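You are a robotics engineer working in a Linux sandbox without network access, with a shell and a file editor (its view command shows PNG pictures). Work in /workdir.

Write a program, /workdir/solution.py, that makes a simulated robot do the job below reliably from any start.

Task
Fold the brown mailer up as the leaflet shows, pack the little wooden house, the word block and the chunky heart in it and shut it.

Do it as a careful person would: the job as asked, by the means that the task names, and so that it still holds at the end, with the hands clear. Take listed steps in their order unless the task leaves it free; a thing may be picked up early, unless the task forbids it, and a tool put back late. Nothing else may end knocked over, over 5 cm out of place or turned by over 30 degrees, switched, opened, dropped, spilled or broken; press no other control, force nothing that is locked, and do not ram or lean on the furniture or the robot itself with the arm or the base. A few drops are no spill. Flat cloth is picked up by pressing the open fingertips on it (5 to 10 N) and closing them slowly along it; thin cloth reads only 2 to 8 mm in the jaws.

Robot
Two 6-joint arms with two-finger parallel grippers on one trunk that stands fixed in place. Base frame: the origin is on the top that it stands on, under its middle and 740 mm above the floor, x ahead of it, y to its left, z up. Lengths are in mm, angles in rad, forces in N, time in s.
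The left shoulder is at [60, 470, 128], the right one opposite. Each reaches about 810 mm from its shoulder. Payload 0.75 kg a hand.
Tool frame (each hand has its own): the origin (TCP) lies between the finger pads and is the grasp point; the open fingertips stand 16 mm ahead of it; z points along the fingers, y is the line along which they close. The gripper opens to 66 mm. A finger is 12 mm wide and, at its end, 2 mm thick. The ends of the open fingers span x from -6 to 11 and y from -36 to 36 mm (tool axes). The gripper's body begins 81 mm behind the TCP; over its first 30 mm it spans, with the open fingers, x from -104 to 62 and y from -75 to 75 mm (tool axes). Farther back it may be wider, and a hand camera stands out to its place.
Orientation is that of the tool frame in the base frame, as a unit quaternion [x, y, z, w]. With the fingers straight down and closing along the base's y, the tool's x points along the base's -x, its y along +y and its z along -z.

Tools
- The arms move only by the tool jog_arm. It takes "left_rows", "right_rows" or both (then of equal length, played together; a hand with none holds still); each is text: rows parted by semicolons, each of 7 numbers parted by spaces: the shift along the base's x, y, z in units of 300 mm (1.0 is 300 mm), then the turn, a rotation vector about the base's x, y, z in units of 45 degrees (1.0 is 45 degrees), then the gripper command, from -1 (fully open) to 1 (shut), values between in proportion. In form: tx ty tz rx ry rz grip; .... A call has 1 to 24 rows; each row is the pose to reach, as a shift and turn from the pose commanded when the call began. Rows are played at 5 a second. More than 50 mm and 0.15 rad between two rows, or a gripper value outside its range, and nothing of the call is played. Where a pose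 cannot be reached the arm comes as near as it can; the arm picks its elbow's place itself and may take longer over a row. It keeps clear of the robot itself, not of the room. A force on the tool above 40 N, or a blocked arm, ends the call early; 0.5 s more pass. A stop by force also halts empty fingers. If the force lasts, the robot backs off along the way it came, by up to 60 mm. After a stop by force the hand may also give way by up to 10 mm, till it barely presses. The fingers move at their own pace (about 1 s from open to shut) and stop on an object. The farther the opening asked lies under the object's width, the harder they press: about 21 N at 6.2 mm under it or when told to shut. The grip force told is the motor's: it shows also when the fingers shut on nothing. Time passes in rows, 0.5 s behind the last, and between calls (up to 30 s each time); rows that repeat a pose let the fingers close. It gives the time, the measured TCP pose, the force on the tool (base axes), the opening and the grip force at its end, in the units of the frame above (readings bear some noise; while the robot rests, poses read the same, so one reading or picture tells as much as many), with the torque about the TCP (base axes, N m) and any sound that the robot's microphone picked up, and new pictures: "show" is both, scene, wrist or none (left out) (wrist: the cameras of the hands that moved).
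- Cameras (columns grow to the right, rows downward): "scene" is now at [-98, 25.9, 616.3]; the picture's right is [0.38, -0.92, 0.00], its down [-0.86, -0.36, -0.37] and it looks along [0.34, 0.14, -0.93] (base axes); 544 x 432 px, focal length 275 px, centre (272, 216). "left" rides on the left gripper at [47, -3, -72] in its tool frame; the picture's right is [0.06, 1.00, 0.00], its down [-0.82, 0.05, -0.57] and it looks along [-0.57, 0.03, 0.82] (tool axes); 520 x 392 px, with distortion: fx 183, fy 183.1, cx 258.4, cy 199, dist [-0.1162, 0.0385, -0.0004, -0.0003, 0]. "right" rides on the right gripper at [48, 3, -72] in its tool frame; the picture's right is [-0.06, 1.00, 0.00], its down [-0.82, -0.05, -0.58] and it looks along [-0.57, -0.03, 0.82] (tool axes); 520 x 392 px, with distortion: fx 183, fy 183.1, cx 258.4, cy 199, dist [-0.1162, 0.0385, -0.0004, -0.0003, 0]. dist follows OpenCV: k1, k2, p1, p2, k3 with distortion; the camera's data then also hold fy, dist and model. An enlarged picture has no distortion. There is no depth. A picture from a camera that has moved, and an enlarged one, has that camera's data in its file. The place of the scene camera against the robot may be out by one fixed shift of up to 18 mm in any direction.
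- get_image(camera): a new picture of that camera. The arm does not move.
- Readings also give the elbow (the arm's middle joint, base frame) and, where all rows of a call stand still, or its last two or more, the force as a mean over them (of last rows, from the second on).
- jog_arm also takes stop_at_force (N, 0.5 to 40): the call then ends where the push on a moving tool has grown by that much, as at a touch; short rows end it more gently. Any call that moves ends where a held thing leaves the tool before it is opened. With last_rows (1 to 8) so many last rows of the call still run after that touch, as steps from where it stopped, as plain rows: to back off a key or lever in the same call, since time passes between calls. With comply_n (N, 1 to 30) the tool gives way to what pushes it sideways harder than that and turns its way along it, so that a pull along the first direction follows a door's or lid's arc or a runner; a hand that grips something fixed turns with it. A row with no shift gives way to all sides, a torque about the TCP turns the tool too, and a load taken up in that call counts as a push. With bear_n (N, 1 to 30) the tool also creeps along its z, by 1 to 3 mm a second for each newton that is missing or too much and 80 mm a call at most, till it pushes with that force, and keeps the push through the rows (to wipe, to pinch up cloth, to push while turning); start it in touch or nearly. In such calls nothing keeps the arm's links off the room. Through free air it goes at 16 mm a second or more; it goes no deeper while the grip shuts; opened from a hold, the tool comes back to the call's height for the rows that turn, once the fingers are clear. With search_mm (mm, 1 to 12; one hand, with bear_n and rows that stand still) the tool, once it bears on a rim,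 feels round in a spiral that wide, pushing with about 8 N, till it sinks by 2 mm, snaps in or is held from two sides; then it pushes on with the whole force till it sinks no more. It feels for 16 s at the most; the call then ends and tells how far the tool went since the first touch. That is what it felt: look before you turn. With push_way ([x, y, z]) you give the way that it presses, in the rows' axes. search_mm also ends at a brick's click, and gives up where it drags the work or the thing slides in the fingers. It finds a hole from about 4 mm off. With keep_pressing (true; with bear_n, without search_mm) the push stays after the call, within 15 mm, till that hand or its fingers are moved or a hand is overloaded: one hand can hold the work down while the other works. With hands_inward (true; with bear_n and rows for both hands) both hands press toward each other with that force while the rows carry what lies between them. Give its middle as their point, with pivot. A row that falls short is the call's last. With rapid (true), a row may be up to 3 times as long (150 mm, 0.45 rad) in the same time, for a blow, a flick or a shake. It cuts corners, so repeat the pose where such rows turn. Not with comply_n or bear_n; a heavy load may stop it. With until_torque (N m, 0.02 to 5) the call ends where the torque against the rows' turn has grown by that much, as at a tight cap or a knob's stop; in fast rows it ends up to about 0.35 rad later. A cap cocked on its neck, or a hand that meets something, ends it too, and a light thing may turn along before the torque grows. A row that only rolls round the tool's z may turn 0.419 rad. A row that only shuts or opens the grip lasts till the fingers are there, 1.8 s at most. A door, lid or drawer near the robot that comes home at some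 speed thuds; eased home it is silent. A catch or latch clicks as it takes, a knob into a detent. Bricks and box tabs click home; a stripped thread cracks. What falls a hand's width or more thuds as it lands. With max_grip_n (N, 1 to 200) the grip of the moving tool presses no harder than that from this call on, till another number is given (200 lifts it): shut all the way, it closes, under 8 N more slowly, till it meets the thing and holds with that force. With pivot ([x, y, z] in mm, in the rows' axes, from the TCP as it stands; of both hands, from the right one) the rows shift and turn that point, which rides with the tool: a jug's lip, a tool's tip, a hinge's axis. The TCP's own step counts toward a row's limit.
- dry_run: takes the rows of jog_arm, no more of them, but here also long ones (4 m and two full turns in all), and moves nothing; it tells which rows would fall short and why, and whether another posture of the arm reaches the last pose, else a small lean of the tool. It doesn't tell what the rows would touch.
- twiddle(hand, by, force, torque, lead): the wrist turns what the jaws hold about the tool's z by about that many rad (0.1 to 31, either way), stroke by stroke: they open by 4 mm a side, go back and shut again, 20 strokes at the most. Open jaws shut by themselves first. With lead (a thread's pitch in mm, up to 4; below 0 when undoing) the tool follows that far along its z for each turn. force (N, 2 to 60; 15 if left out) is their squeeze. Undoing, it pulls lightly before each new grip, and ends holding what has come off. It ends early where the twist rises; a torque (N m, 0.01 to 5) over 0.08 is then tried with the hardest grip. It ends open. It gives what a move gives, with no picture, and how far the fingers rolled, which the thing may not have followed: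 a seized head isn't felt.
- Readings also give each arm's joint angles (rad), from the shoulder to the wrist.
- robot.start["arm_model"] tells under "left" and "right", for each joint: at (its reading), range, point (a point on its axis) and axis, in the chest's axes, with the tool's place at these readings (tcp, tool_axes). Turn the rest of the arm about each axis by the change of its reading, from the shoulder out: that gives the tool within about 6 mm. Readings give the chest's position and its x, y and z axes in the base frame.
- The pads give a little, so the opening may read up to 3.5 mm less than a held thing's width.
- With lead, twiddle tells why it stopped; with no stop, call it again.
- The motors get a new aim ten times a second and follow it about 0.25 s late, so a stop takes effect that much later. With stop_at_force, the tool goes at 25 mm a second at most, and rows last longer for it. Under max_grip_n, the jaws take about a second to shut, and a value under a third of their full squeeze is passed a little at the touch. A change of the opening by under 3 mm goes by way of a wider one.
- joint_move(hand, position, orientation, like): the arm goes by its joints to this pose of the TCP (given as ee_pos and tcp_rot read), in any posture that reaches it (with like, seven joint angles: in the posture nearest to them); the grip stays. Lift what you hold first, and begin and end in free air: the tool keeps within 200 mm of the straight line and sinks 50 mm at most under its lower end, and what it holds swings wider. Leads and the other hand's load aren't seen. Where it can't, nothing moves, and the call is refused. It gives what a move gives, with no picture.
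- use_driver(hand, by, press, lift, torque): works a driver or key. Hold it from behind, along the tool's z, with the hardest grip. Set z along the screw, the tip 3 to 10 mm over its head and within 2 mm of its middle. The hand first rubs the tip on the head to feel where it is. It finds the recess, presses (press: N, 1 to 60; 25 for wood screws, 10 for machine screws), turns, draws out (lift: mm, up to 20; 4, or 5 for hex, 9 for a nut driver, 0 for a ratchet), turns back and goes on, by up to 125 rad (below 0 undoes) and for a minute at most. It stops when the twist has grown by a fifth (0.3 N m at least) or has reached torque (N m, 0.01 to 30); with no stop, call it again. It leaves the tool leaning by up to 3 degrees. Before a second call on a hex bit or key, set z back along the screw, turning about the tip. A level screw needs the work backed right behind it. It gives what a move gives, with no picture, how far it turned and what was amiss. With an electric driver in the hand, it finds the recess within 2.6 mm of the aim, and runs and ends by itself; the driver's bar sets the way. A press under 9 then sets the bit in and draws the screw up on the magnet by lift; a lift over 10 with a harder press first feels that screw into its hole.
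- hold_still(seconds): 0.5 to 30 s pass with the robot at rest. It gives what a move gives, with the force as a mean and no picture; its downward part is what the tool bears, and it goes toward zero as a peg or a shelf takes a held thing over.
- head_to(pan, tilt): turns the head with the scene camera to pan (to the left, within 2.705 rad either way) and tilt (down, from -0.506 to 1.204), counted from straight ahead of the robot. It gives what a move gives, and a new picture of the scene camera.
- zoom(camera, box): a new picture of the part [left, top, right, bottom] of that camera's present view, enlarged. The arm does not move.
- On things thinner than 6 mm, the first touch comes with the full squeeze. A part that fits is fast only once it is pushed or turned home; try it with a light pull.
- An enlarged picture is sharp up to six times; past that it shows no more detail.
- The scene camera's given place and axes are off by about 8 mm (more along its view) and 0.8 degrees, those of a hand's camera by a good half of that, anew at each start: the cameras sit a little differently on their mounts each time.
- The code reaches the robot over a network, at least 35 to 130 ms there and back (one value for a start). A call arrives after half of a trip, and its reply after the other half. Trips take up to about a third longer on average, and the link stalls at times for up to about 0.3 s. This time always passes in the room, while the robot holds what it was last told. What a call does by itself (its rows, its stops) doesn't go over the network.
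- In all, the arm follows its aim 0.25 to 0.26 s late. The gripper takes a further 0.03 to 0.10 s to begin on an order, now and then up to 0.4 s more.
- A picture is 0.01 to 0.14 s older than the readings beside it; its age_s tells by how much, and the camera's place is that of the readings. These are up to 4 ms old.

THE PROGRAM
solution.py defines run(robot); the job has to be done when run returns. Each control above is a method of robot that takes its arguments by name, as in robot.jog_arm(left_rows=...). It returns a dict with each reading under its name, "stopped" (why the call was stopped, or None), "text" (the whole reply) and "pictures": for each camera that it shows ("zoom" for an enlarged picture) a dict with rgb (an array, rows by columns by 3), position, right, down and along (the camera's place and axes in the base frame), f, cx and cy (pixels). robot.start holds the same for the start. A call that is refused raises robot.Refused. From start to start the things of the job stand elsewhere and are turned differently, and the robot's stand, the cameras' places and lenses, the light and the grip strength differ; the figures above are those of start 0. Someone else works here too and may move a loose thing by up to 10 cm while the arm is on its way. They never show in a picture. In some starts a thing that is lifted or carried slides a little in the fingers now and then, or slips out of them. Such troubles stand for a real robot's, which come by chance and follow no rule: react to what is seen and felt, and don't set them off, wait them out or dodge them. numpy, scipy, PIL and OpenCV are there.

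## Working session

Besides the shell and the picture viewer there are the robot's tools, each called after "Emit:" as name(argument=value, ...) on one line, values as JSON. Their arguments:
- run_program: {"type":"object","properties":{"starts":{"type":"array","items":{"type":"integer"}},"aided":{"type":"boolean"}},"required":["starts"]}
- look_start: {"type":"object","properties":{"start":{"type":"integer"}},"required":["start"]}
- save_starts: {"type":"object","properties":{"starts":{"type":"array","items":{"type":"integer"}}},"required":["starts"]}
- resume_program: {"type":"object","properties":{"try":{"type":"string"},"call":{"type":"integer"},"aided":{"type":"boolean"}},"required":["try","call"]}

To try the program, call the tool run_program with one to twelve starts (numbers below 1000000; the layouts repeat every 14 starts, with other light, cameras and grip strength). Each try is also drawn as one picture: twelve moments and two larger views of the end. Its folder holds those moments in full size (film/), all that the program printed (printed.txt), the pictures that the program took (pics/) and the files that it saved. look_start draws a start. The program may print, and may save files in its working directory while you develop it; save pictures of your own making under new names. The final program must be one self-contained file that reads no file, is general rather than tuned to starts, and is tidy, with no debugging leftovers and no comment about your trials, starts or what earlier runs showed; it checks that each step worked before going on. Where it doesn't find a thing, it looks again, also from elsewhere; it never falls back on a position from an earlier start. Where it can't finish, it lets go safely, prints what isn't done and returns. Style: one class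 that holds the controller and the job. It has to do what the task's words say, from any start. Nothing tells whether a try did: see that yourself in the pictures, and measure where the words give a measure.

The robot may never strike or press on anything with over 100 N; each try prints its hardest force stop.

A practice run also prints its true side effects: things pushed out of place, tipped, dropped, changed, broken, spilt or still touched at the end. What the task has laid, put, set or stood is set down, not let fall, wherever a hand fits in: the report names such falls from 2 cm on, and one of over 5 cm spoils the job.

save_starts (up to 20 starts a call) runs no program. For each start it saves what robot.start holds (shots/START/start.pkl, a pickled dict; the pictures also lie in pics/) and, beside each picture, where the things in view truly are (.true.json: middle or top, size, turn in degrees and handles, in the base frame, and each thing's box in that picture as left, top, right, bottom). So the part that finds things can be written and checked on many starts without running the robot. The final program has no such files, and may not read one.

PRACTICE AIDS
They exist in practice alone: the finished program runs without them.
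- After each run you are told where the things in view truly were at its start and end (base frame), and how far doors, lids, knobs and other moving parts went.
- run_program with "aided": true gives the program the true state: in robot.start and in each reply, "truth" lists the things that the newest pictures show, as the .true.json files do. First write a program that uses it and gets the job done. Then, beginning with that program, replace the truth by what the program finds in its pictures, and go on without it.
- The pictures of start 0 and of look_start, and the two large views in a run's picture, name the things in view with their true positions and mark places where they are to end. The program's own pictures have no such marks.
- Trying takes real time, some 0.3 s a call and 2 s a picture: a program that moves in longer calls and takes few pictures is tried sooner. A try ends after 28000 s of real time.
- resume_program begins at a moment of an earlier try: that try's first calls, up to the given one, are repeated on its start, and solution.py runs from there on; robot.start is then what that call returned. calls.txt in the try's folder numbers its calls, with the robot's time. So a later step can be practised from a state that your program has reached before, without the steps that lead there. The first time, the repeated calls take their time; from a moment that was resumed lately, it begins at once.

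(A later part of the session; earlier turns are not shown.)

```bash
cd /workdir; cat src/p0.py src/p1.py
```

```text
"""Folds the brown mailer, packs the three things in it and shuts it.

Lengths are in mm. Poses are 4 x 4 matrices. A hand's pose has the tool's axes and lies midway
between the ends of the fingers. The mailer's frame lies under the middle of its floor, with
y towards the lid. Its panels are described on the flat blank, and their angles are in degrees.
"""
import itertools
import math

import cv2
import numpy as np
from scipy.ndimage import gaussian_filter, map_coordinates, maximum_filter
from scipy.optimize import least_squares
from scipy.spatial.distance import cdist

HANDS = {'left': 1, 'right': -1}
JOINTS = [0, 1, 3, 4, 5, 6]
JOINT_PLAY = np.array([2.8, 8.5, 7.5, 3, 4.5, 2.8]) / 1e3
JOINT_PLAY_BY_LOAD = np.array([0, 10, 0, 0, 0, 0]) / 1e6
JOINT_SAG_BY_LOAD = np.array([0, 25, 12, 85, 70, 0]) / 1e6
JOINT_STIFFNESS = np.array([80, 400, 350, 30, 55, 15]) * 1e3
HAND_BOXES = (((-26, 26), (-32, 32), (-97, -66)), ((-20, 20), (-75, 75), (-127, -97)), ((35, 62), (-14, 14), (-101, -76)),
              ((-104, -60), (-22, 22), (-151, -101)), ((-32, 32), (-32, 32), (-240, -127)))
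HAND_GRAIN = 10
HAND_BODY = np.array([point for box in HAND_BOXES for point in itertools.product(
    *(np.linspace(low + HAND_GRAIN, high - HAND_GRAIN, (high - low) // 19) for low, high in box))])
MAST_LEAN = np.array([-0.15, 0.0])
MAST_RADIUS = 35
FINGER_END = 16
JAW = 66
CARD = 3
UP = np.array([0.0, 0.0, 1.0])
SIDES = (1, -1)
FRONT, BACK = -1, 1


def vec(*values):
    return np.array(values, float)


def unit(v):
    v = np.asarray(v, float)
    return v / np.linalg.norm(v, axis=-1, keepdims=True)


def rigid(point=(0, 0, 0), rotvec=(0, 0, 0)):
    pose = np.eye(4)
    pose[:3, :3] = cv2.Rodrigues(np.asarray(rotvec, float))[0]
    pose[:3, 3] = point
    return pose


def turn(axis, angle, point=(0, 0, 0)):
    pose = rigid(rotvec=np.asarray(axis) * angle)
    pose[:3, 3] = point - pose[:3, :3] @ point
    return pose


def apply(pose, points):
    return np.asarray(points, float) @ pose[:3, :3].T + pose[:3, 3]


def between(start, end):
    """The shift and the rotation vector that lead from one pose to another."""
    rotation = end[:3, :3] @ start[:3, :3].T
    angle = math.acos(np.clip((np.trace(rotation) - 1) / 2, -1, 1))
    skew = (rotation - rotation.T)[[2, 0, 1], [1, 2, 0]] / 2
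    rotvec = skew / np.sinc(angle / np.pi) if angle < 3 else cv2.Rodrigues(rotation)[0].ravel()
    return np.r_[end[:3, 3] - start[:3, 3], rotvec]


def shifted(pose, shift, rotvec=(0, 0, 0)):
    result = rigid(rotvec=rotvec) @ pose
    result[:3, 3] = pose[:3, 3] + shift
    return result


def tool(point, along, closing):
    """The pose of a hand whose fingers point along one direction and close along another."""
    z = unit(along)
    y = unit(closing - z * (z @ closing))
    return np.vstack([np.column_stack([np.cross(y, z), y, z, point]), [0, 0, 0, 1]])


def project(camera, points):
    local = (points - camera['position']) @ np.array([camera[k] for k in ('right', 'down', 'along')]).T
    x, y = np.moveaxis(local[..., :2] / np.maximum(local[..., 2:], 1), -1, 0)
    k1, k2, p1, p2, k3 = camera.get('dist', np.zeros(5))
    r2 = np.minimum(x * x + y * y, 9)
    k = 1 + r2 * (k1 + r2 * (k2 + r2 * k3))
    return np.stack([camera['cx'] + camera['f'] * (x * k + 2 * p1 * x * y + p2 * (r2 + 2 * x * x)),
                     camera['cy'] + camera.get('fy', camera['f']) * (y * k + p1 * (r2 + 2 * y * y) + 2 * p2 * x * y)], -1)


def carried(camera, motion):
    """The camera after a rigid motion."""
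    axes = {k: motion[:3, :3] @ camera[k] for k in ('right', 'down', 'along')}
    return {**camera, **axes, 'position': apply(motion, camera['position'])}


def peak(profiles, steps, span):
    """Where each profile has its highest peak, near ones preferred, and how high that is."""
    best = np.clip((profiles * np.exp(-0.5 * (steps / span) ** 2)).argmax(1), 1, len(steps) - 2)
    before, height, after = (profiles[np.arange(len(best)), best + k] for k in (-1, 0, 1))
    fraction = np.clip(0.5 * (before - after) / (before - 2 * height + after - 1e-9), -1, 1)
    return steps[best] + (steps[1] - steps[0]) * fraction, height


def blank_panels():
    """Each panel's parent, a point on its crease, the way out from the crease and its outline."""
    def mirrored(half):
        return half + [(-x, y) for x, y in half[::-1]]

    def band(x0, y0, x1, y1):
        return [(x0, -y0), (x1, -y1), (x1, y1), (x0, y0)]

    wall = [(87.4, 52.5), (87.4, 109.7)]
    notch = [(10.8, 109.7), (9.4, 104.2), (5.4, 100.2), (1, 98.8)]
    ear = [(87.4, 55.7), (131.5, 55.7), (135.4, 59.6), (135.4, 91.8), (111, 106), (87.4, 107.5)]
    wing = [(79.5, 112.5), (87, 113.5), (103, 122), (114, 135), (126.7, 156), (126.7, 187.5), (79.5, 204)]
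    panels = {
        'floor': (None, (0, 0), (0, 0), band(-90.7, 52.5, 90.7, 52.5)),
        ('wall', FRONT): ('floor', (0, -52.5), (0, -1), [(x, -y) for x, y in mirrored(wall + notch)]),
        ('wall', BACK): ('floor', (0, 52.5), (0, 1), mirrored(wall)),
        'lid': (('wall', BACK), (0, 109.7), (0, 1), mirrored([(79.5, 109.7), (79.5, 210.8)])),
        'tuck': ('lid', (0, 210.8), (0, 1),
                 mirrored([(74.3, 210.8), (74.3, 238), (71, 250), (62.5, 258.3), (51, 261.4)]))}
    for s in SIDES:
        for name, parent, x, outline in (
                (('outer', s), 'floor', 90.7, band(90.7, 54.2, 147.8, 54.2)),
                (('top', s), ('outer', s), 147.8, band(147.8, 49.8, 154.4, 49.8)),
                (('inner', s), ('top', s), 154.4, band(154.4, 49.4, 208.8, 47)),
                (('ear', s, FRONT), ('wall', FRONT), 87.4, [(x, -y) for x, y in ear]),
                (('ear', s, BACK), ('wall', BACK), 87.4, ear),
                (('wing', s), 'lid', 79.5, wing)):
            panels[name] = (parent, (s * x, 0), (s, 0), [(s * x, y) for x, y in outline])
    result = {}
    for name, (parent, crease, out, outline) in panels.items():
        outline = np.array(outline, float)
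        if cv2.contourArea(outline.astype(np.float32), True) < 0:
            outline = outline[::-1]
        hull = cv2.convexHull(outline.astype(np.float32))[:, 0].astype(float)
        sides = unit(np.roll(hull, -1, 0) - hull)[:, ::-1] * (1, -1)
        result[name] = {'parent': parent, 'crease': vec(*crease, CARD / 2), 'out': vec(*out, 0), 'outline': outline,
                        'axis': np.cross(vec(*out, 0), UP), 'sides': sides, 'limits': (sides * hull).sum(1)}
    return result


PANELS = blank_panels()


def flap(side, outer, roll):
    """The angles of a side flap's three creases."""
    return {('outer', side): outer, ('top', side): roll / 2, ('inner', side): roll / 2}


def contains(outline, points):
    """Which of the points lie in a polygon."""
    a, b = outline, np.roll(outline, -1, 0)
    x, y = points[:, :1], points[:, 1:2]
    crosses = (a[:, 1] > y) != (b[:, 1] > y)
    return (crosses & (x < a[:, 0] + (y - a[:, 1]) * (b[:, 0] - a[:, 0]) / (b[:, 1] - a[:, 1] + 1e-9))).sum(1) % 2 == 1


def blank_edges(step=4):
    """Points along the cut edges of the flat blank: panel, point, outward normal, is it a crease."""
    slots = [np.array([(81.5, 16.5), (81.5, 38.6), (86.2, 38.6), (86.2, 16.5)])[::sx * sy] * (sx, sy)
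             for sx in SIDES for sy in SIDES]
    rings = [(name, panel['outline']) for name, panel in PANELS.items()] + [('floor', slot) for slot in slots]
    names, points, normals = [], [], []
    for name, ring in rings:
        for a, b in zip(ring, np.roll(ring, -1, 0)):
            length = np.linalg.norm(b - a)
            count = int(length / step) if length > 6 else 0
            for t in (np.arange(count) + 0.5) / max(count, 1):
                names.append(list(PANELS).index(name))
                points.append([*(a + (b - a) * t), CARD])
                normals.append([(b - a)[1] / length, (a - b)[0] / length, 0])
    names, points, normals = np.array(names), np.array(points), np.array(normals)
    beyond = (points + 0.3 * normals)[:, :2]
    joined = np.any([contains(p['outline'], beyond) & (names != i) for i, p in enumerate(PANELS.values())], 0)
    return names, points, normals, joined, (normals * np.array([p['out'] for p in PANELS.values()])[names]).sum(1) < -0.99


EDGE_PANEL, EDGE_POINT, EDGE_NORMAL, EDGE_JOINED, EDGE_CREASE = blank_edges()


class Failed(Exception):
    """A step of the job could not be done."""


class MailerJob:
    """The controller of the two arms, what they know of the mailer, and the job."""

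    def __init__(self, robot):
        self.robot = robot
        self.reply = robot.start
        self.model = {h: self.read_model(robot.start['arm_model'][h]) for h in HANDS}
        self.offset = {h: np.zeros(6) for h in HANDS}
        self.mount = {h: np.zeros(6) for h in (*HANDS, 'scene')}
        self.bias = {h: np.zeros(6) for h in HANDS}
        self.slack = {h: np.zeros(6) for h in HANDS}
        self.aim = {h: self.joints(h) for h in HANDS}
        self.wanted = dict(self.aim)
        self.opening = {h: JAW for h in HANDS}
        self.view = robot.start['pictures']['scene']
        self.place = np.eye(4)
        self.angles = {name: 0.0 for name in PANELS}

    # Kinematics

    def read_model(self, model):
        chest = vec(*self.reply['chest position'])
        end = tool(chest + model['tcp'], model['tool_axes'][2], vec(*model['tool_axes'][1]))
        return {'at': np.array(model['at'])[JOINTS], 'range': np.array(model['range'])[JOINTS],
                'point': np.array(model['point'])[JOINTS] + chest, 'axis': unit(np.array(model['axis'])[JOINTS]),
                'end': end @ rigid((0, 0, FINGER_END))}

    def forward(self, hand, q):
        """The hand's pose, the Jacobian and the joints' places."""
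        model, pose, axes, points = self.model[hand], np.eye(4), [], []
        for axis, point, angle in zip(model['axis'], model['point'], q - model['at']):
            axes.append(pose[:3, :3] @ axis)
            points.append(apply(pose, point))
            pose = pose @ turn(axis, angle, point)
        pose, axes, points = pose @ model['end'], np.array(axes), np.array(points)
        return pose, np.vstack([np.cross(axes, pose[:3, 3] - points).T, axes.T]), points

    def inverse(self, hand, pose, q):
        weight = vec(1, 1, 1, 200, 200, 200)
        for _ in range(60):
            now, jacobian, _ = self.forward(hand, q)
            error, jacobian = between(now, pose) * weight, jacobian * weight[:, None]
            if np.linalg.norm(error) < 0.05:
                break
            step = np.linalg.solve(jacobian.T @ jacobian + 25 * np.eye(6), jacobian.T @ error)
            q = q + step * min(1, 0.3 / np.abs(step).max())
        return q

    def posture(self, hand, poses):
        """How awkward a path is at best (over 1: not to be tried), and the joint angles that it begins with."""
        wrist = apply(poses[0], (0, 0, -216)) - self.model[hand]['point'][1]
        q = self.inverse(hand, poses[0], vec(-math.atan2(wrist[1], wrist[0]), 0, 1.6, 0, 1, 0))
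        flipped = self.inverse(hand, poses[0], q * vec(1, 1, 1, 1, -1, 1) + vec(0, 0, 0, np.pi, 0, np.pi))
        starts = (np.array([q, flipped]) + np.pi) % (2 * np.pi) - np.pi
        return min(((self.strain(hand, poses, q), q) for q in starts), key=lambda choice: choice[0])

    def strain(self, hand, poses, q):
        """Grows near the joints' ends, with a straight wrist or elbow, near the mast and with the elbow far out."""
        limits, bend, worst = self.model[hand]['range'], np.sign(q[4]), 0
        for pose in poses:
            q = self.inverse(hand, pose, q)
            now, _, points = self.forward(hand, q)
            body = apply(pose, HAND_BODY)
            mast = np.linalg.norm(body[:, :2] - np.outer(body[:, 2], MAST_LEAN), axis=1) - HAND_GRAIN
            margins = (np.minimum(q - limits[:, 0], limits[:, 1] - q).min() / 0.1, bend * q[4] / 0.15, q[2] / 0.35,
                       (mast.min() - MAST_RADIUS) / 20)
            worst = max(worst, 1 / max(min(margins), 1e-3), np.abs(between(now, pose)[:3]).max(),
                        (abs(points[2, 1]) - 490) / 30)
        return worst + (abs(q[3]) + abs(q[5])) / 50

    # Readings

    def read_pose(self, hand):
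        x, y, z, w = self.reply[hand + '_tcp_rot']
        size = math.hypot(x, y, z)
        rotvec = vec(x, y, z) / max(size, 1e-9) * 2 * math.atan2(size, w)
        return rigid(self.reply[hand + '_ee_pos'], rotvec) @ rigid((0, 0, FINGER_END))

    def joints(self, hand):
        return self.inverse(hand, self.read_pose(hand), np.array(self.reply[hand + '_joint angles'])[JOINTS])

    def pose(self, hand):
        """Where the hand truly is."""
        return self.forward(hand, self.joints(hand) + self.offset[hand])[0]

    def goal(self, hand):
        """Where the hand was last sent."""
        return self.forward(hand, self.wanted[hand] + self.offset[hand])[0]

    def force(self, hand):
        return vec(*self.reply[hand + '_ft_force'])

    def width(self, hand):
        return self.reply[hand + '_width']

    # Motion

    def move(self, hand, path, step=15, free=True, push=None, openings=None):
        """Leads a hand through a pose or a list of them, and its fingers through the openings.

        The joints' play is taken up in advance. A push is a force that the hand is to exert.
        """
        path = path if isinstance(path, list) else [path]
        poses, widths = [self.goal(hand)], [self.opening[hand]]
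        for target, width in zip(path, widths * len(path) if openings is None else openings):
            start, change = poses[-1], between(poses[-1], target)
            count = max(1, math.ceil(max(np.linalg.norm(change[:3]) / step, np.linalg.norm(change[3:]) / 0.07)))
            poses += [shifted(start, change[:3] * i / count, change[3:] * i / count) for i in range(1, count + 1)]
            widths += list(np.linspace(widths[-1], width, count + 1)[1:])
        self.follow(hand, self.lead(hand, poses[1:], free, push), widths[1:])
        if free:
            self.bias[hand] += 0.6 * (self.wanted[hand] - self.joints(hand))

    def follow(self, hand, aims, openings):
        """Plays a list of joint commands, in rows that are short enough."""
        rows = [np.r_[self.aim[hand], self.opening[hand]]]
        for row in np.column_stack([aims, openings]):
            size = np.abs(row - rows[-1]) @ vec(1.7, 1.7, 1.3, 1, 1, 1, 0)
            rows += list(np.linspace(rows[-1], row, 2 + int(size / 0.12))[1:])
        for first in range(1, len(rows), 24):
            self.play({hand: rows[first:first + 24]})

    def lead(self, hand, poses, free, push):
        """The joint commands that bring the hand to these poses."""
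        aims, before = [], self.joints(hand) if free else self.wanted[hand]
        for pose in poses:
            q = self.inverse(hand, pose, self.wanted[hand] + self.offset[hand]) - self.offset[hand]
            aims.append(self.allow_for(hand, q, q - before, push(pose) if callable(push) else push))
            before = q
        return aims

    def allow_for(self, hand, q, change, push=None):
        """The command under which the joints come to rest at q, for all their sag and play."""
        pose, jacobian, points = self.forward(hand, q)
        weights = ((points[1] + points[2]) / 2, (points[2] + points[4]) / 2, apply(pose, (0, 0, -130)))
        load = np.array([sum(np.cross(UP, weight - points[i]) @ jacobian[3:, i] for weight in weights[i // 2:])
                         for i in range(6)])
        self.slack[hand] = np.clip(self.slack[hand] + change / 0.005, -1, 1)
        self.wanted[hand] = q
        aim = q + self.bias[hand] - JOINT_SAG_BY_LOAD * load + (JOINT_PLAY + JOINT_PLAY_BY_LOAD * abs(load)) * self.slack[hand]
        return aim if push is None else aim + jacobian[:3].T @ push / JOINT_STIFFNESS

    def play(self, aims):
        """Plays one call. Each row holds a joint command and an opening."""
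        rows, scale = {}, np.repeat([300, np.pi / 4], 3)
        for hand, path in aims.items():
            start, *ends = (self.forward(hand, q[:6])[0] @ rigid((0, 0, -FINGER_END)) for q in [self.aim[hand], *path])
            rows[hand + '_rows'] = ';'.join(' '.join(f'{v:.5f}' for v in (*between(start, end) / scale, 1 - 2 * q[6] / JAW))
                                            for end, q in zip(ends, path))
            self.aim[hand], self.opening[hand] = path[-1][:6], path[-1][6]
        self.reply = self.robot.jog_arm(**rows)
        self.check_stop(aims)

    def check_stop(self, hands):
        """After a stop the robot's command is the measured pose again, and the step is over."""
        if self.reply['stopped'] or any(words in self.reply['text'] for words in ('out of reach', 'stopped in')):
            for hand in HANDS if self.reply['stopped'] else hands:
                self.aim[hand] = self.wanted[hand] = self.joints(hand)
                self.slack[hand] = np.zeros(6)
            raise Failed(self.reply['stopped'] or 'a pose was out of reach')

    def settle(self, hand, within=1.5):
        """Corrects a free hand until it is where it was sent."""
        for _ in range(3):
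            if np.linalg.norm(between(self.pose(hand), self.goal(hand))[:3]) > within:
                self.move(hand, self.goal(hand))

    def swing_to(self, hand, q):
        """Takes a hand through free air by its joints."""
        q, before = q - self.offset[hand], self.wanted[hand]
        self.bias[hand] = np.zeros(6)
        aim = self.allow_for(hand, q, q - before)
        if min(aim[4] * np.sign(before[4]), abs(before[4])) > 0.2:
            self.follow(hand, [aim], [self.opening[hand]])
            return
        target = self.forward(hand, aim)[0] @ rigid((0, 0, -FINGER_END))
        rotvec = between(np.eye(4), target)[3:]
        angle = np.linalg.norm(rotvec)
        try:
            self.reply = self.robot.joint_move(
                hand=hand, position=target[:3, 3].tolist(), like=np.insert(aim, 2, 0).tolist(),
                orientation=[*(rotvec / angle * math.sin(angle / 2)).tolist(), math.cos(angle / 2)])
        except self.robot.Refused as refusal:
            self.wanted[hand] = before
            raise Failed(f'the {hand} arm could not swing round') from refusal
        self.aim[hand] = aim
        self.check_stop([hand])

    def grip(self, hand, opening):
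        self.play({hand: [np.r_[self.aim[hand], opening]] * 2})

    def parking(self, hand):
        side = HANDS[hand]
        return self.posture(hand, [tool(vec(270, side * 370, 200), vec(0, 0, -1), vec(0.45 * side, 1, 0))])[1]

    def park(self, hand):
        self.swing_to(hand, self.parking(hand))
```

```bash
cd /workdir; cat src/p3.py
```

```text
    # Moves that the folds are made of

    def note(self, *a):
        print(*a)

    def side_of(self, hand):
        """The side of the mailer that faces this hand's arm."""
        return HANDS[hand] if self.place[1, 0] > 0 else -HANDS[hand]

    def hand_for(self, side):
        return next(h for h in HANDS if self.side_of(h) == side)

    @staticmethod
    def other(hand):
        return next(h for h in HANDS if h != hand)

    def gaps(self, hand, poses, points, angles=None):
        """For each pose, the least gap between points of the hand and the table, the other hand and the mailer."""
        body = np.concatenate([apply(pose, points) for pose in poses])
        gaps = [body[:, 2], cdist(body, apply(self.goal(self.other(hand)), HAND_BODY)).min(1) - HAND_GRAIN]
        for name, frame in self.frames(angles).items():
            local = apply(np.linalg.inv(frame), body)
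            beside = (local[:, :2] @ PANELS[name]['sides'].T - PANELS[name]['limits']).max(1)
            gaps.append(np.hypot(np.maximum(beside, 0), local[:, 2] - CARD / 2))
        self.why = (['table', 'hand'] + list(PANELS))[np.argmin(np.min(gaps, 1))], int(np.argmin(np.min(gaps, 0)) // len(points))
        return np.min(gaps, 0).reshape(len(poses), -1).min(1) - HAND_GRAIN

    def clearance(self, hand, poses, angles=None):
        return self.gaps(hand, poses, HAND_BODY, angles).min()

    def easiest(self, hand, *paths, angles=None):
        """The first of the paths that is easy and clear enough, with either finger in the lead."""
        options = [option for path in paths for option in (path, [pose @ turn(UP, np.pi) for pose in path])]
        costs = []
        for option in options:
            costs.append(max(self.posture(hand, option)[0], 1 - self.clearance(hand, option, angles) / 25))
            if len(costs) % 2 == 0 and min(costs) < 0.6:
                break
        best = int(np.argmin(costs))
        self.note('    easiest', hand,  ' '.join(('*' if i == best else '') + f'{min(9, self.posture(hand, o)[0]):.1f}/{self.clearance(hand, o, angles):.0f}' + (f':{short(self.why[0])}@{self.why[1]}' if self.clearance(hand, o, angles) < 10 else '') for i, o in enumerate(options[:len(costs)])))
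        if costs[best] > 1.8:
            raise Failed(f'the {hand} hand cannot reach its work')
        return options[best]

    def route(self, hand, near, far):
        """Between joint angles at the work and others in free air: the pose at which to turn from straight to swinging."""
        side, start = self.side_of(hand), self.forward(hand, near)[0]
        fingers = [(0, way * self.opening[hand] / 2, z) for way in SIDES for z in (-10, -30, -50)]
        shifts = [UP * max(10, 130 - start[2, 3]), UP * 20 - start[:3, 2] * 110, *(self.way(side * x, y, z) for x, y, z in (
            (40, -40, 100), (110, 0, 90), (130, -50, 60), (130, 60, 70), (190, 0, 60), (60, -70, 130), (0, 0, 190)))]
        choices = []
        for shift in shifts:
            straight = [shifted(start, shift * t) for t in np.linspace(0, 1, 9)]
            q = near
            for pose in straight:
                q = self.inverse(hand, pose, q)
            poses = straight + [self.forward(hand, joints)[0] for joints in np.linspace(q, far, 16)]
            leeway = [max(0, 30 - 0.5 * np.linalg.norm(pose[:3, 3] - start[:3, 3])) for pose in poses]
            gap = (self.gaps(hand, poses, np.vstack([HAND_BODY, fingers])) + leeway).min()
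            choices.append((max(self.strain(hand, straight, near) ** 2, 1 - gap / 40), q, gap, self.why))
            if choices[-1][0] < 0.5:
                break
        best = min(choices, key=lambda choice: choice[0])
        if best[0] > 0.7: self.note('    route', hand, ' '.join(f'{min(9, c[0]):.2f}/{c[2]:.0f}:{short(c[3][0])}@{c[3][1]}' for c in choices))
        return best[1]

    def arrive(self, hand, path, opening):
        """Brings a hand from free air to the start of a path."""
        self.opening[hand] = opening
        self.swing_to(hand, self.route(hand, self.posture(hand, path)[1], self.wanted[hand] + self.offset[hand]))
        self.move(hand, path[0])
        self.settle(hand)

    def leave(self, hand):
        """Takes a hand from its work and parks it."""
        q = self.route(hand, self.wanted[hand] + self.offset[hand], self.parking(hand))
        self.move(hand, self.forward(hand, q)[0], free=False)
        self.park(hand)

    def press(self, hand, force, gap):
        """Lowers a hand across a small gap and has it bear on what is beneath."""
        self.move(hand, shifted(self.goal(hand), -UP * (gap + 2)), step=3, free=False, push=-UP * 2)
        self.bear({hand: -UP * force})

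    def bear(self, pushes):
        """Makes hands that are in touch push with these forces."""
        aims = {}
        for hand, push in pushes.items():
            q = self.joints(hand)
            self.slack[hand] = np.clip(self.forward(hand, q)[1][:3].T @ push / JOINT_STIFFNESS / 0.004, -1, 1)
            aims[hand] = [np.r_[aim, self.opening[hand]] for aim in np.linspace(self.aim[hand], self.allow_for(hand, q, 0, push), 4)[1:]]
        self.play(aims)

    def dwell(self, seconds=8):
        """Gives a crease the time to take its set."""
        self.reply = self.robot.hold_still(seconds=seconds)

    def lean(self, side, yaw, pitch):
        """A way for the fingers to point: from one side of the mailer, or round from its back by yaw, and down."""
        yaw, pitch = np.radians([yaw, pitch])
        return self.way(-side * math.cos(yaw) * math.cos(pitch), -math.sin(yaw) * math.cos(pitch), -math.sin(pitch))

    def hold_down(self, hand, x, y, yaw=0, pitches=(58, 66, 75), force=13, angles=None):
        ways = [self.lean(self.side_of(hand), yaw, pitch) for pitch in pitches]
        paths = [[tool(self.at(x, y, CARD + 8), way, closing)] for way in ways for closing in (UP, np.cross(UP, way))]
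        self.arrive(hand, self.easiest(hand, *paths, angles=angles), 0)
        self.press(hand, force, 8)

    @staticmethod
    def lower_finger(points, pointing, opening):
        """The poses that lead the lower finger's end through these points."""
        upward = unit(UP - pointing * pointing[2])
        return [tool(point + upward * opening / 2, pointing, upward) for point in points]

    def as_held(self, hand, path):
        """The path with the same finger in the lead as the hand has now."""
        return path if path[0][:3, 1] @ self.goal(hand)[:3, 1] > 0 else [pose @ turn(UP, np.pi) for pose in path]

    def towards_crease(self, name, pitch):
        return -self.way(*PANELS[name]['out']) * math.cos(math.radians(pitch)) - UP * math.sin(math.radians(pitch))

    def scoop(self, hand, name, length, along, push=11, opening=36):
        """Creases a flat panel: a fingertip on the table bears on its cut edge and lifts it by friction."""
        arc = [(0, length + 7, -7), (0, length + 7, 2), *((a, length, 0) for a in range(0, 41, 8))]
        points = [self.on_panel(name, angle, reach, along, off) for angle, reach, off in arc]
        path = self.easiest(hand, *(self.lower_finger(points, self.towards_crease(name, pitch), opening) for pitch in (50, 58, 66)))
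        out, crease = self.way(*PANELS[name]['out']), self.on_panel(name, 0, 0, along) + path[0][:3, 3] - points[0]
        self.arrive(hand, path, opening)
        self.move(hand, path[1], step=3, free=False, push=-UP * 3)
        table = self.pose(hand)[2, 3] - path[2][2, 3]
        path = [shifted(pose, UP * table) for pose in path]
        self.move(hand, path[2], step=3, free=False, push=-out * 2 - UP * 4)
        self.bear({hand: -out * push - UP * 2, self.other(hand): out * push * 0.5 - UP * 13})
        path = [shifted(pose, self.goal(hand)[:3, 3] - path[2][:3, 3]) for pose in path]
        self.move(hand, path[3:], step=3, free=False, push=lambda pose: push * unit(crease - pose[:3, 3]))
        self.dwell(2); self.peek('scooped', adopt=False)
        self.move(hand, shifted(self.goal(hand), out * 30 + UP * 10), step=8, free=False)

    def bend_front(self, hand, along, opening=36):
        """Gets a finger under the creased front wall, pushes it right over and lets it come back."""
        name = ('wall', FRONT)
        now, pointing = self.angles[name], self.goal(hand)[:3, 2]

        def path(*places):
            points = [np.maximum(self.on_panel(name, angle, reach, along, off), (-np.inf, -np.inf, 2.5)) for angle, reach, off in places]
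            return self.as_held(hand, self.lower_finger(points, pointing, opening))

        self.move(hand, path((now, 66, 7)))
        self.move(hand, path((now, 50, 5), *((a, 44, 0) for a in np.linspace(max(now, 40), 146, 8))), step=6, free=False)
        self.dwell(); self.peek('over', adopt=False)
        self.move(hand, path(*((a, 44, 0) for a in np.linspace(146, 70, 5)), (70, 50, 20)), step=10, free=False)

    def pinch_poses(self, side, x, lean):
        """The hand above the front wall, and with the wall between its fingers."""
        name = ('wall', FRONT)
        frame, lean = self.frames()[name], math.radians(lean)
        pointing = frame[:3, :3] @ vec(-side * math.sin(lean), math.cos(lean), 0)
        return [tool(self.on_panel(name, self.angles[name], reach, x, -CARD / 2), pointing, frame[:3, 2]) for reach in (70, 28)]

    def take_hold(self, hand, path):
        self.arrive(hand, path, 40)
        self.move(hand, path[1])
        self.grip(hand, 0)

    def carrying(self, pose, places):
        """The poses of a hand that holds the mailer as it goes through these places."""
        return [place @ np.linalg.inv(self.place) @ pose for place in places]

    def let_go(self, hand):
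        self.grip(hand, 36)
        pose = self.goal(hand)
        self.move(hand, shifted(pose, -pose[:3, 2] * 45), free=False)
        self.leave(hand)

    def turn_mailer(self, middle, yaw):
        """Draws the mailer by its front wall to where its lid can rise, and turns its front to the robot."""
        now = math.atan2(self.place[1, 0], self.place[0, 0])
        places = [rigid(middle, UP * a) for a in np.linspace(now, now + (yaw - now + 1) % (2 * np.pi) - 1, 13)]
        hand = 'right'
        path = self.pinch_poses(1, 0, 0)
        path = self.easiest(hand, path + self.carrying(path[1], places), angles=None)
        self.take_hold(hand, path)
        self.move(hand, [shifted(pose, UP * 2) for pose in path[2:]] + path[-1:], step=10)
        self.place = places[-1]
        self.let_go(hand)

    def tilted(self, side, angle, fulcrum):
        """The mailer's place with one side raised."""
        return self.place @ turn(vec(0, -side, 0), math.radians(angle), vec(-side * fulcrum, 0, 0))

    def raise_back(self, hand):
        """One hand tilts the mailer, the other gets a finger under the back wall and swings it up."""
        name, side, helper = ('wall', BACK), self.side_of(hand), self.other(hand)
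        pointing, x = self.lean(side, 0, 28), side * 68

        def poses(*places):
            result = []
            for angle, along, off in places:
                inward = self.frames({name: angle})[name][:3, 2]
                inward = unit(inward - pointing * (pointing @ inward))
                result.append(tool(self.on_panel(name, angle, 48, along, off) + inward * JAW / 2, pointing, inward))
            return result

        path = self.easiest(hand, poses((0, side * 165, -14), (0, x, -10), *((a, x, 0) for a in np.linspace(15, 118, 8))))
        grasps = [self.pinch_poses(-side, side * 20, lean) for lean in (25, 10)]
        grasp = self.easiest(helper, *(g + self.carrying(g[1], [self.tilted(side, 13, 130)]) for g in grasps))
        self.take_hold(helper, grasp)
        self.move(helper, grasp[2], step=6); self.peek('tilted', adopt=False)
        self.arrive(hand, path, JAW)
        self.move(hand, path[1], step=10); self.peek('under', adopt=False)
        self.move(helper, grasp[1], step=6)
        self.let_go(helper); self.peek('down', adopt=False)
        self.hold_down(helper, -side * 10, -5, yaw=-20, pitches=(50, 58), angles={name: 100})
        self.move(hand, path[2:], step=8, free=False)
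        self.dwell(); self.peek('up', adopt=False)
        self.move(hand, path[:4:-1] + [shifted(path[5], self.way(side * 100, 0, 30))], step=10, free=False)
        self.leave(hand)
        self.leave(helper)
        self.angles[name] = 48

    def bend_back(self, hand):
        """Pushes the back wall right over, while the other hand holds a side flap, clear of the lid."""
        name, side, helper = ('wall', BACK), self.side_of(hand), self.other(hand)
        now, x = self.angles[name], -side * 40
        self.hold_down(helper, -side * 118, -22, pitches=(48, 55), force=16, angles={name: 135})
        paths = []
        for yaw in (50, 42):
            arc = [tool(self.on_panel(name, a, 45, x), self.lean(side, yaw, np.interp(a, (70, 130), (27, 55))), UP)
                   for a in np.linspace(max(now, 55), 146, 9)]
            paths.append([shifted(arc[0], self.way(*shift)) for shift in ((side * 170, 90, 5), (0, 90, 5))] + arc)
        path = self.easiest(hand, *paths, angles={name: 135})
        self.arrive(hand, path, 0)
        self.move(hand, path[1])
        self.move(hand, path[2:5], step=6, free=False); self.peek('behind', adopt=False)
        self.move(hand, path[5:], step=6, free=False)
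        self.bear({hand: self.frames({name: 135})[name][:3, 2] * 7})
        self.dwell(); self.peek('over', adopt=False)
        self.move(hand, path[:2:-1] + path[1::-1], step=10, free=False)
        self.leave(hand)
        self.leave(helper)
        self.angles[name] = 78

    def rebend_front(self, hand):
        """Pushes the standing front wall right over once more."""
        name, side, helper = ('wall', FRONT), self.side_of(hand), self.other(hand)
        now, x = self.angles[name], side * 45
        self.hold_down(helper, 0, 8, yaw=-5, pitches=(50, 58), angles={name: 135})
        places = [(now, 15), *((a, 0) for a in np.linspace(now, 146, 6))]
        ways = [self.lean(side, yaw, pitch) for yaw, pitch in ((-55, 55), (-40, 50), (-25, 45))]
        path = self.easiest(hand, *([tool(self.on_panel(name, a, 45, x, off), way, closing) for a, off in places]
                                    for way in ways for closing in (UP, np.cross(UP, way))), angles={name: 135})
        self.arrive(hand, path, 0)
        self.move(hand, path[1:], step=6, free=False)
        self.bear({hand: self.frames({name: 135})[name][:3, 2] * 7})
        self.dwell(); self.peek('over', adopt=False)
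        self.move(hand, path[::-1], step=10, free=False)
        self.leave(hand)
        self.leave(helper)
        self.angles[name] = 80

    def ear_point(self, name, angle, reach, height, off):
        """A point by an ear's outer face, with its wall all but upright."""
        wall = PANELS[name]['parent']
        point = PANELS[name]['crease'] + vec(name[1] * reach, wall[1] * (52.5 + height), -CARD / 2 - off)
        return apply(self.frames({wall: 85, name: angle})[name], point)

    def hold_back(self, hand, angle=88, force=4):
        """Pinches the lid from the side, across its wing, and sets the back wall upright with it."""
        name, side = ('wall', BACK), self.side_of(hand)
        frame = self.frames()['lid']
        upright = self.frames({name: angle})['lid'] @ np.linalg.inv(frame)
        grasps = []
        for reach, x, pitch in ((20, 68, 15), (30, 72, 28)):
            pointing = frame[:3, :3] @ vec(-side * math.cos(math.radians(pitch)), -math.sin(math.radians(pitch)), 0)
            pose = tool(self.on_panel('lid', self.angles['lid'], reach, side * x, -CARD / 2), pointing, frame[:3, 2])
            grasps.append([shifted(pose, -pointing * 70), pose, upright @ pose])
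        grasp = self.easiest(hand, *grasps)
        self.arrive(hand, grasp, 50)
        self.move(hand, grasp[1])
        self.move(hand, shifted(grasp[1], frame[:3, 2] * 2), step=3, openings=[0])
        self.grip(hand, 0)
        self.move(hand, grasp[2], step=4, free=False, push=-UP * force)
        self.angles[name] = angle

    def release_back(self, hand):
        self.grip(hand, 60)
        pose = self.goal(hand)
        self.move(hand, shifted(pose, -pose[:3, 2] * 75), free=False)
        self.leave(hand)

    def fold_back_ear(self, hand, angle=143):
        """Sweeps an ear inward with the shut fingertips, low down, so that its wall stays as it is."""
        side, helper = self.side_of(hand), self.other(hand)
        name = ('ear', side, BACK)
        now = self.angles[name]
        self.hold_back(helper, 85); self.peek('held', adopt=False)
        arc = [(now, 22), *((a, 3) for a in np.linspace(now, angle, 10))]
        ways = [self.lean(side, np.interp(a, (20, 70, 125), (15, -15, -80)), np.interp(a, (20, 70), (55, 60))) for a, _ in arc]
        points = [self.ear_point(name, a, 40, 18, off) for a, off in arc]
        path = self.easiest(hand, *([tool(p, way, np.cross(UP, way) if level else UP) for p, way in zip(points, ways)] for level in (0, 1)),
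                            angles={name: 90})
        path = [shifted(path[0], self.way(side * 50, 0, 0))] + path
        self.arrive(hand, path, 0)
        self.move(hand, path[1])
        self.move(hand, path[2:6], step=6, free=False); self.peek('half', adopt=False)
        self.move(hand, path[6:], step=6, free=False)
        self.dwell(); self.peek('ear', adopt=False)
        self.move(hand, path[:6:-1] + [shifted(path[7], self.way(side * 35, -10, 10))], step=10, free=False)
        self.leave(hand)
        self.release_back(helper)
        self.angles[name] = 80

    def hold_front(self, hand, x, angle=88):
        """Pinches the front wall, sets it upright and presses it on the table."""
        name = ('wall', FRONT)
        upright = self.frames({name: angle})[name] @ np.linalg.inv(self.frames()[name])
        grasps = [self.pinch_poses(self.side_of(hand), x, lean) for lean in (30, 20, 10)]
        grasp = self.easiest(hand, *(g + [upright @ g[1]] for g in grasps))
        self.take_hold(hand, grasp)
        self.press(hand, 8, 0)
        self.move(hand, upright @ self.goal(hand), free=False, push=-UP * 8)
        self.angles[name] = angle

    def fold_front_ear(self, hand, angle=143):
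        """Sweeps an ear inward with the shut fingertips while the other hand holds its wall."""
        side, helper = self.side_of(hand), self.other(hand)
        name = ('ear', side, FRONT)
        now = self.angles[name]
        self.hold_front(helper, -side * 30, 84); self.peek('held', adopt=False)
        arc = [(now, 20), *((a, 5) for a in np.linspace(now, angle, 10))]
        points = [self.ear_point(name, a, 38, 30, off) for a, off in arc]
        ways = [self.lean(side, 0, pitch) for pitch in (85, 75)]
        path = self.easiest(hand, *([tool(p, way, self.way(*closing)) for p in points] for way in ways for closing in ((1, 0, 0), (0, 1, 0))),
                            angles={name: 90})
        self.arrive(hand, path, 0)
        self.move(hand, path[1:], step=6, free=False)
        self.dwell(); self.peek('ear', adopt=False)
        self.move(hand, path[:5:-1] + [shifted(path[6], self.way(side * 30, 0, 10))], step=10, free=False)
        self.leave(hand)
        self.let_go(helper)
        self.angles[name] = 80
    def flap_point(self, side, outer, roll, reach, along, off=0):
        """A point on the face of the inner wall that began underneath, with the side flap rolled up so far."""
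        name = ('inner', side)
        frame = self.frames({('outer', side): outer, ('top', side): roll / 2, name: roll / 2})[name]
        return apply(frame, PANELS[name]['crease'] + vec(side * reach, along, -CARD / 2 - off))

    def raise_side(self, hand):
        """One hand tilts the mailer, the other gets a finger under a side flap and curls it up."""
        side, helper = self.side_of(hand), self.other(hand)
        stages = ((22, 12), (35, 22), (50, 35), (65, 47), (80, 62), (90, 76), (90, 90))
        paths = []
        for yaw in (0, 20, 35, 50):
            under = self.at(side * 190, 10, 16)
            points = [under + self.way(side * 40, 0, 0), under, *(self.flap_point(side, *stage, 34, -10) for stage in stages)]
            ways = [self.lean(side, yaw * share, pitch) for share, pitch in zip(np.linspace(1, 0, 9), np.linspace(38, 55, 9))]
            paths.append([self.lower_finger([point], way, 45)[0] for point, way in zip(points, ways)])
        path = self.easiest(hand, *paths)
        tilted = self.tilted(side, 7.5, 92 if self.angles['outer', -side] > 45 else 130)
        grasps = [self.pinch_poses(-side, -side * 30, lean) for lean in (30, 20, 10)]
        grasp = self.easiest(helper, *(g + self.carrying(g[1], [tilted]) for g in grasps))
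        self.take_hold(helper, grasp)
        self.move(helper, grasp[2], step=6); self.peek('tilted', adopt=False)
        self.arrive(hand, path, 45)
        self.move(hand, path[1], step=10); self.peek('under', adopt=False)
        self.move(helper, grasp[1], step=6)
        self.press(helper, 10, 0); self.peek('down', adopt=False)
        self.move(hand, path[2:6], step=8, free=False); self.peek('half', adopt=False)
        self.move(hand, path[6:], step=8, free=False)
        self.dwell(); self.peek('curled', adopt=False)
        self.move(hand, path[:3:-1] + [shifted(path[4], self.way(side * 25, 0, 0))], step=10, free=False)
        self.angles.update({('outer', side): 54, ('top', side): 25, ('inner', side): 25})
        self.leave(hand)
        self.let_go(helper)

    def lock_side(self, hand):
        """One finger rolls the inner wall over and down, the other holds the outer wall up, and they pinch the two."""
        side, helper = self.side_of(hand), self.other(hand)
        outer, roll = self.angles['outer', side], self.angles['top', side] + self.angles['inner', side]
        self.hold_front(helper, -side * 45, 90); self.peek('held', adopt=False)
        pairs = []
        for angle, bend, off in ((outer, roll, 15), (outer, roll, 0), ((outer + 90) / 2, (roll + 70) / 2, 0)):
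            upper = self.flap_point(side, angle, bend, 38, 0, off)
            pairs.append((upper + self.way(side * 39, 0, -36), upper))
        for bend, reach in ((70, 38), (90, 38), (110, 40), (125, 43), (140, 46), (156, 47), (180, 43)):
            upper = self.flap_point(side, 90, bend, reach, 0)
            pairs.append((self.at(side * 93, 0, min(42, upper[2])), upper))
        openings = [np.linalg.norm(upper - lower) for lower, upper in pairs]
        poses = [tool((lower + upper) / 2, np.cross(upper - lower, self.way(0, side, 0)), upper - lower) for lower, upper in pairs]
        paths = [[shifted(pose, self.way(0, along, 0), pose[:3, 1] * lean * np.sign(pose[:3, 0] @ self.way(0, 1, 0)))
                  for pose, lean in zip(poses, np.radians(np.interp(range(10), (3, 7), leans)))]
                 for along, leans in ((-10, (38, 10)), (-10, (50, 10)), (-10, (25, 10)), (4, (50, 35)), (4, (0, 35)))]
        path = self.easiest(hand, *paths, angles={('outer', side): 90, ('top', side): 90, ('inner', side): 90})
        self.arrive(hand, path, openings[0])
        self.move(hand, path[1:4], step=4, free=False, openings=openings[1:4])
        self.work(hand, path[4:9], openings[4:9]); self.peek('rolled', adopt=False); self.show(hand)
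        for rise in (0, 3, 5):
            self.work(hand, [shifted(path[9], UP * rise)], [0])
            self.grip(hand, 0); self.peek('pinched', adopt=False); self.show(hand)
            if self.width(hand) < 10.5:
                break
        self.bear({hand: -UP * 15})
        self.grip(hand, 26); self.peek('open', adopt=False)
        self.angles.update({('outer', side): 90, ('top', side): 90, ('inner', side): 90})
        self.move(hand, shifted(self.goal(hand), UP * 60), free=False)

    def seat_side(self, hand, force=20):
        """Presses the top of a side wall with the back of a finger, to drive its tabs home."""
        side = self.side_of(hand)
        paths = [[tool(self.at(side * 77, -8, 68), self.lean(side, yaw, pitch), UP)] for yaw, pitch in ((-30, 48), (0, 48), (20, 48), (-45, 48))]
        path = self.easiest(hand, *paths)
        self.arrive(hand, path, 0)
        self.press(hand, 8, 9); self.dwell(1); self.peek('seat', adopt=False); self.show(hand)
        self.bear({hand: -UP * force}); self.dwell(4); self.peek('seat', adopt=False); self.show(hand)

    def work(self, hand, path, openings):
        """Moves in which the card may give way between the fingers, which ends a call early."""
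        for pose, opening in zip(path, openings):
            for _ in range(3):
                try:
                    self.move(hand, pose, step=4, free=False, openings=[opening])
                    break
                except Failed as stop:
                    if 'left the tool' not in str(stop):
                        raise
```

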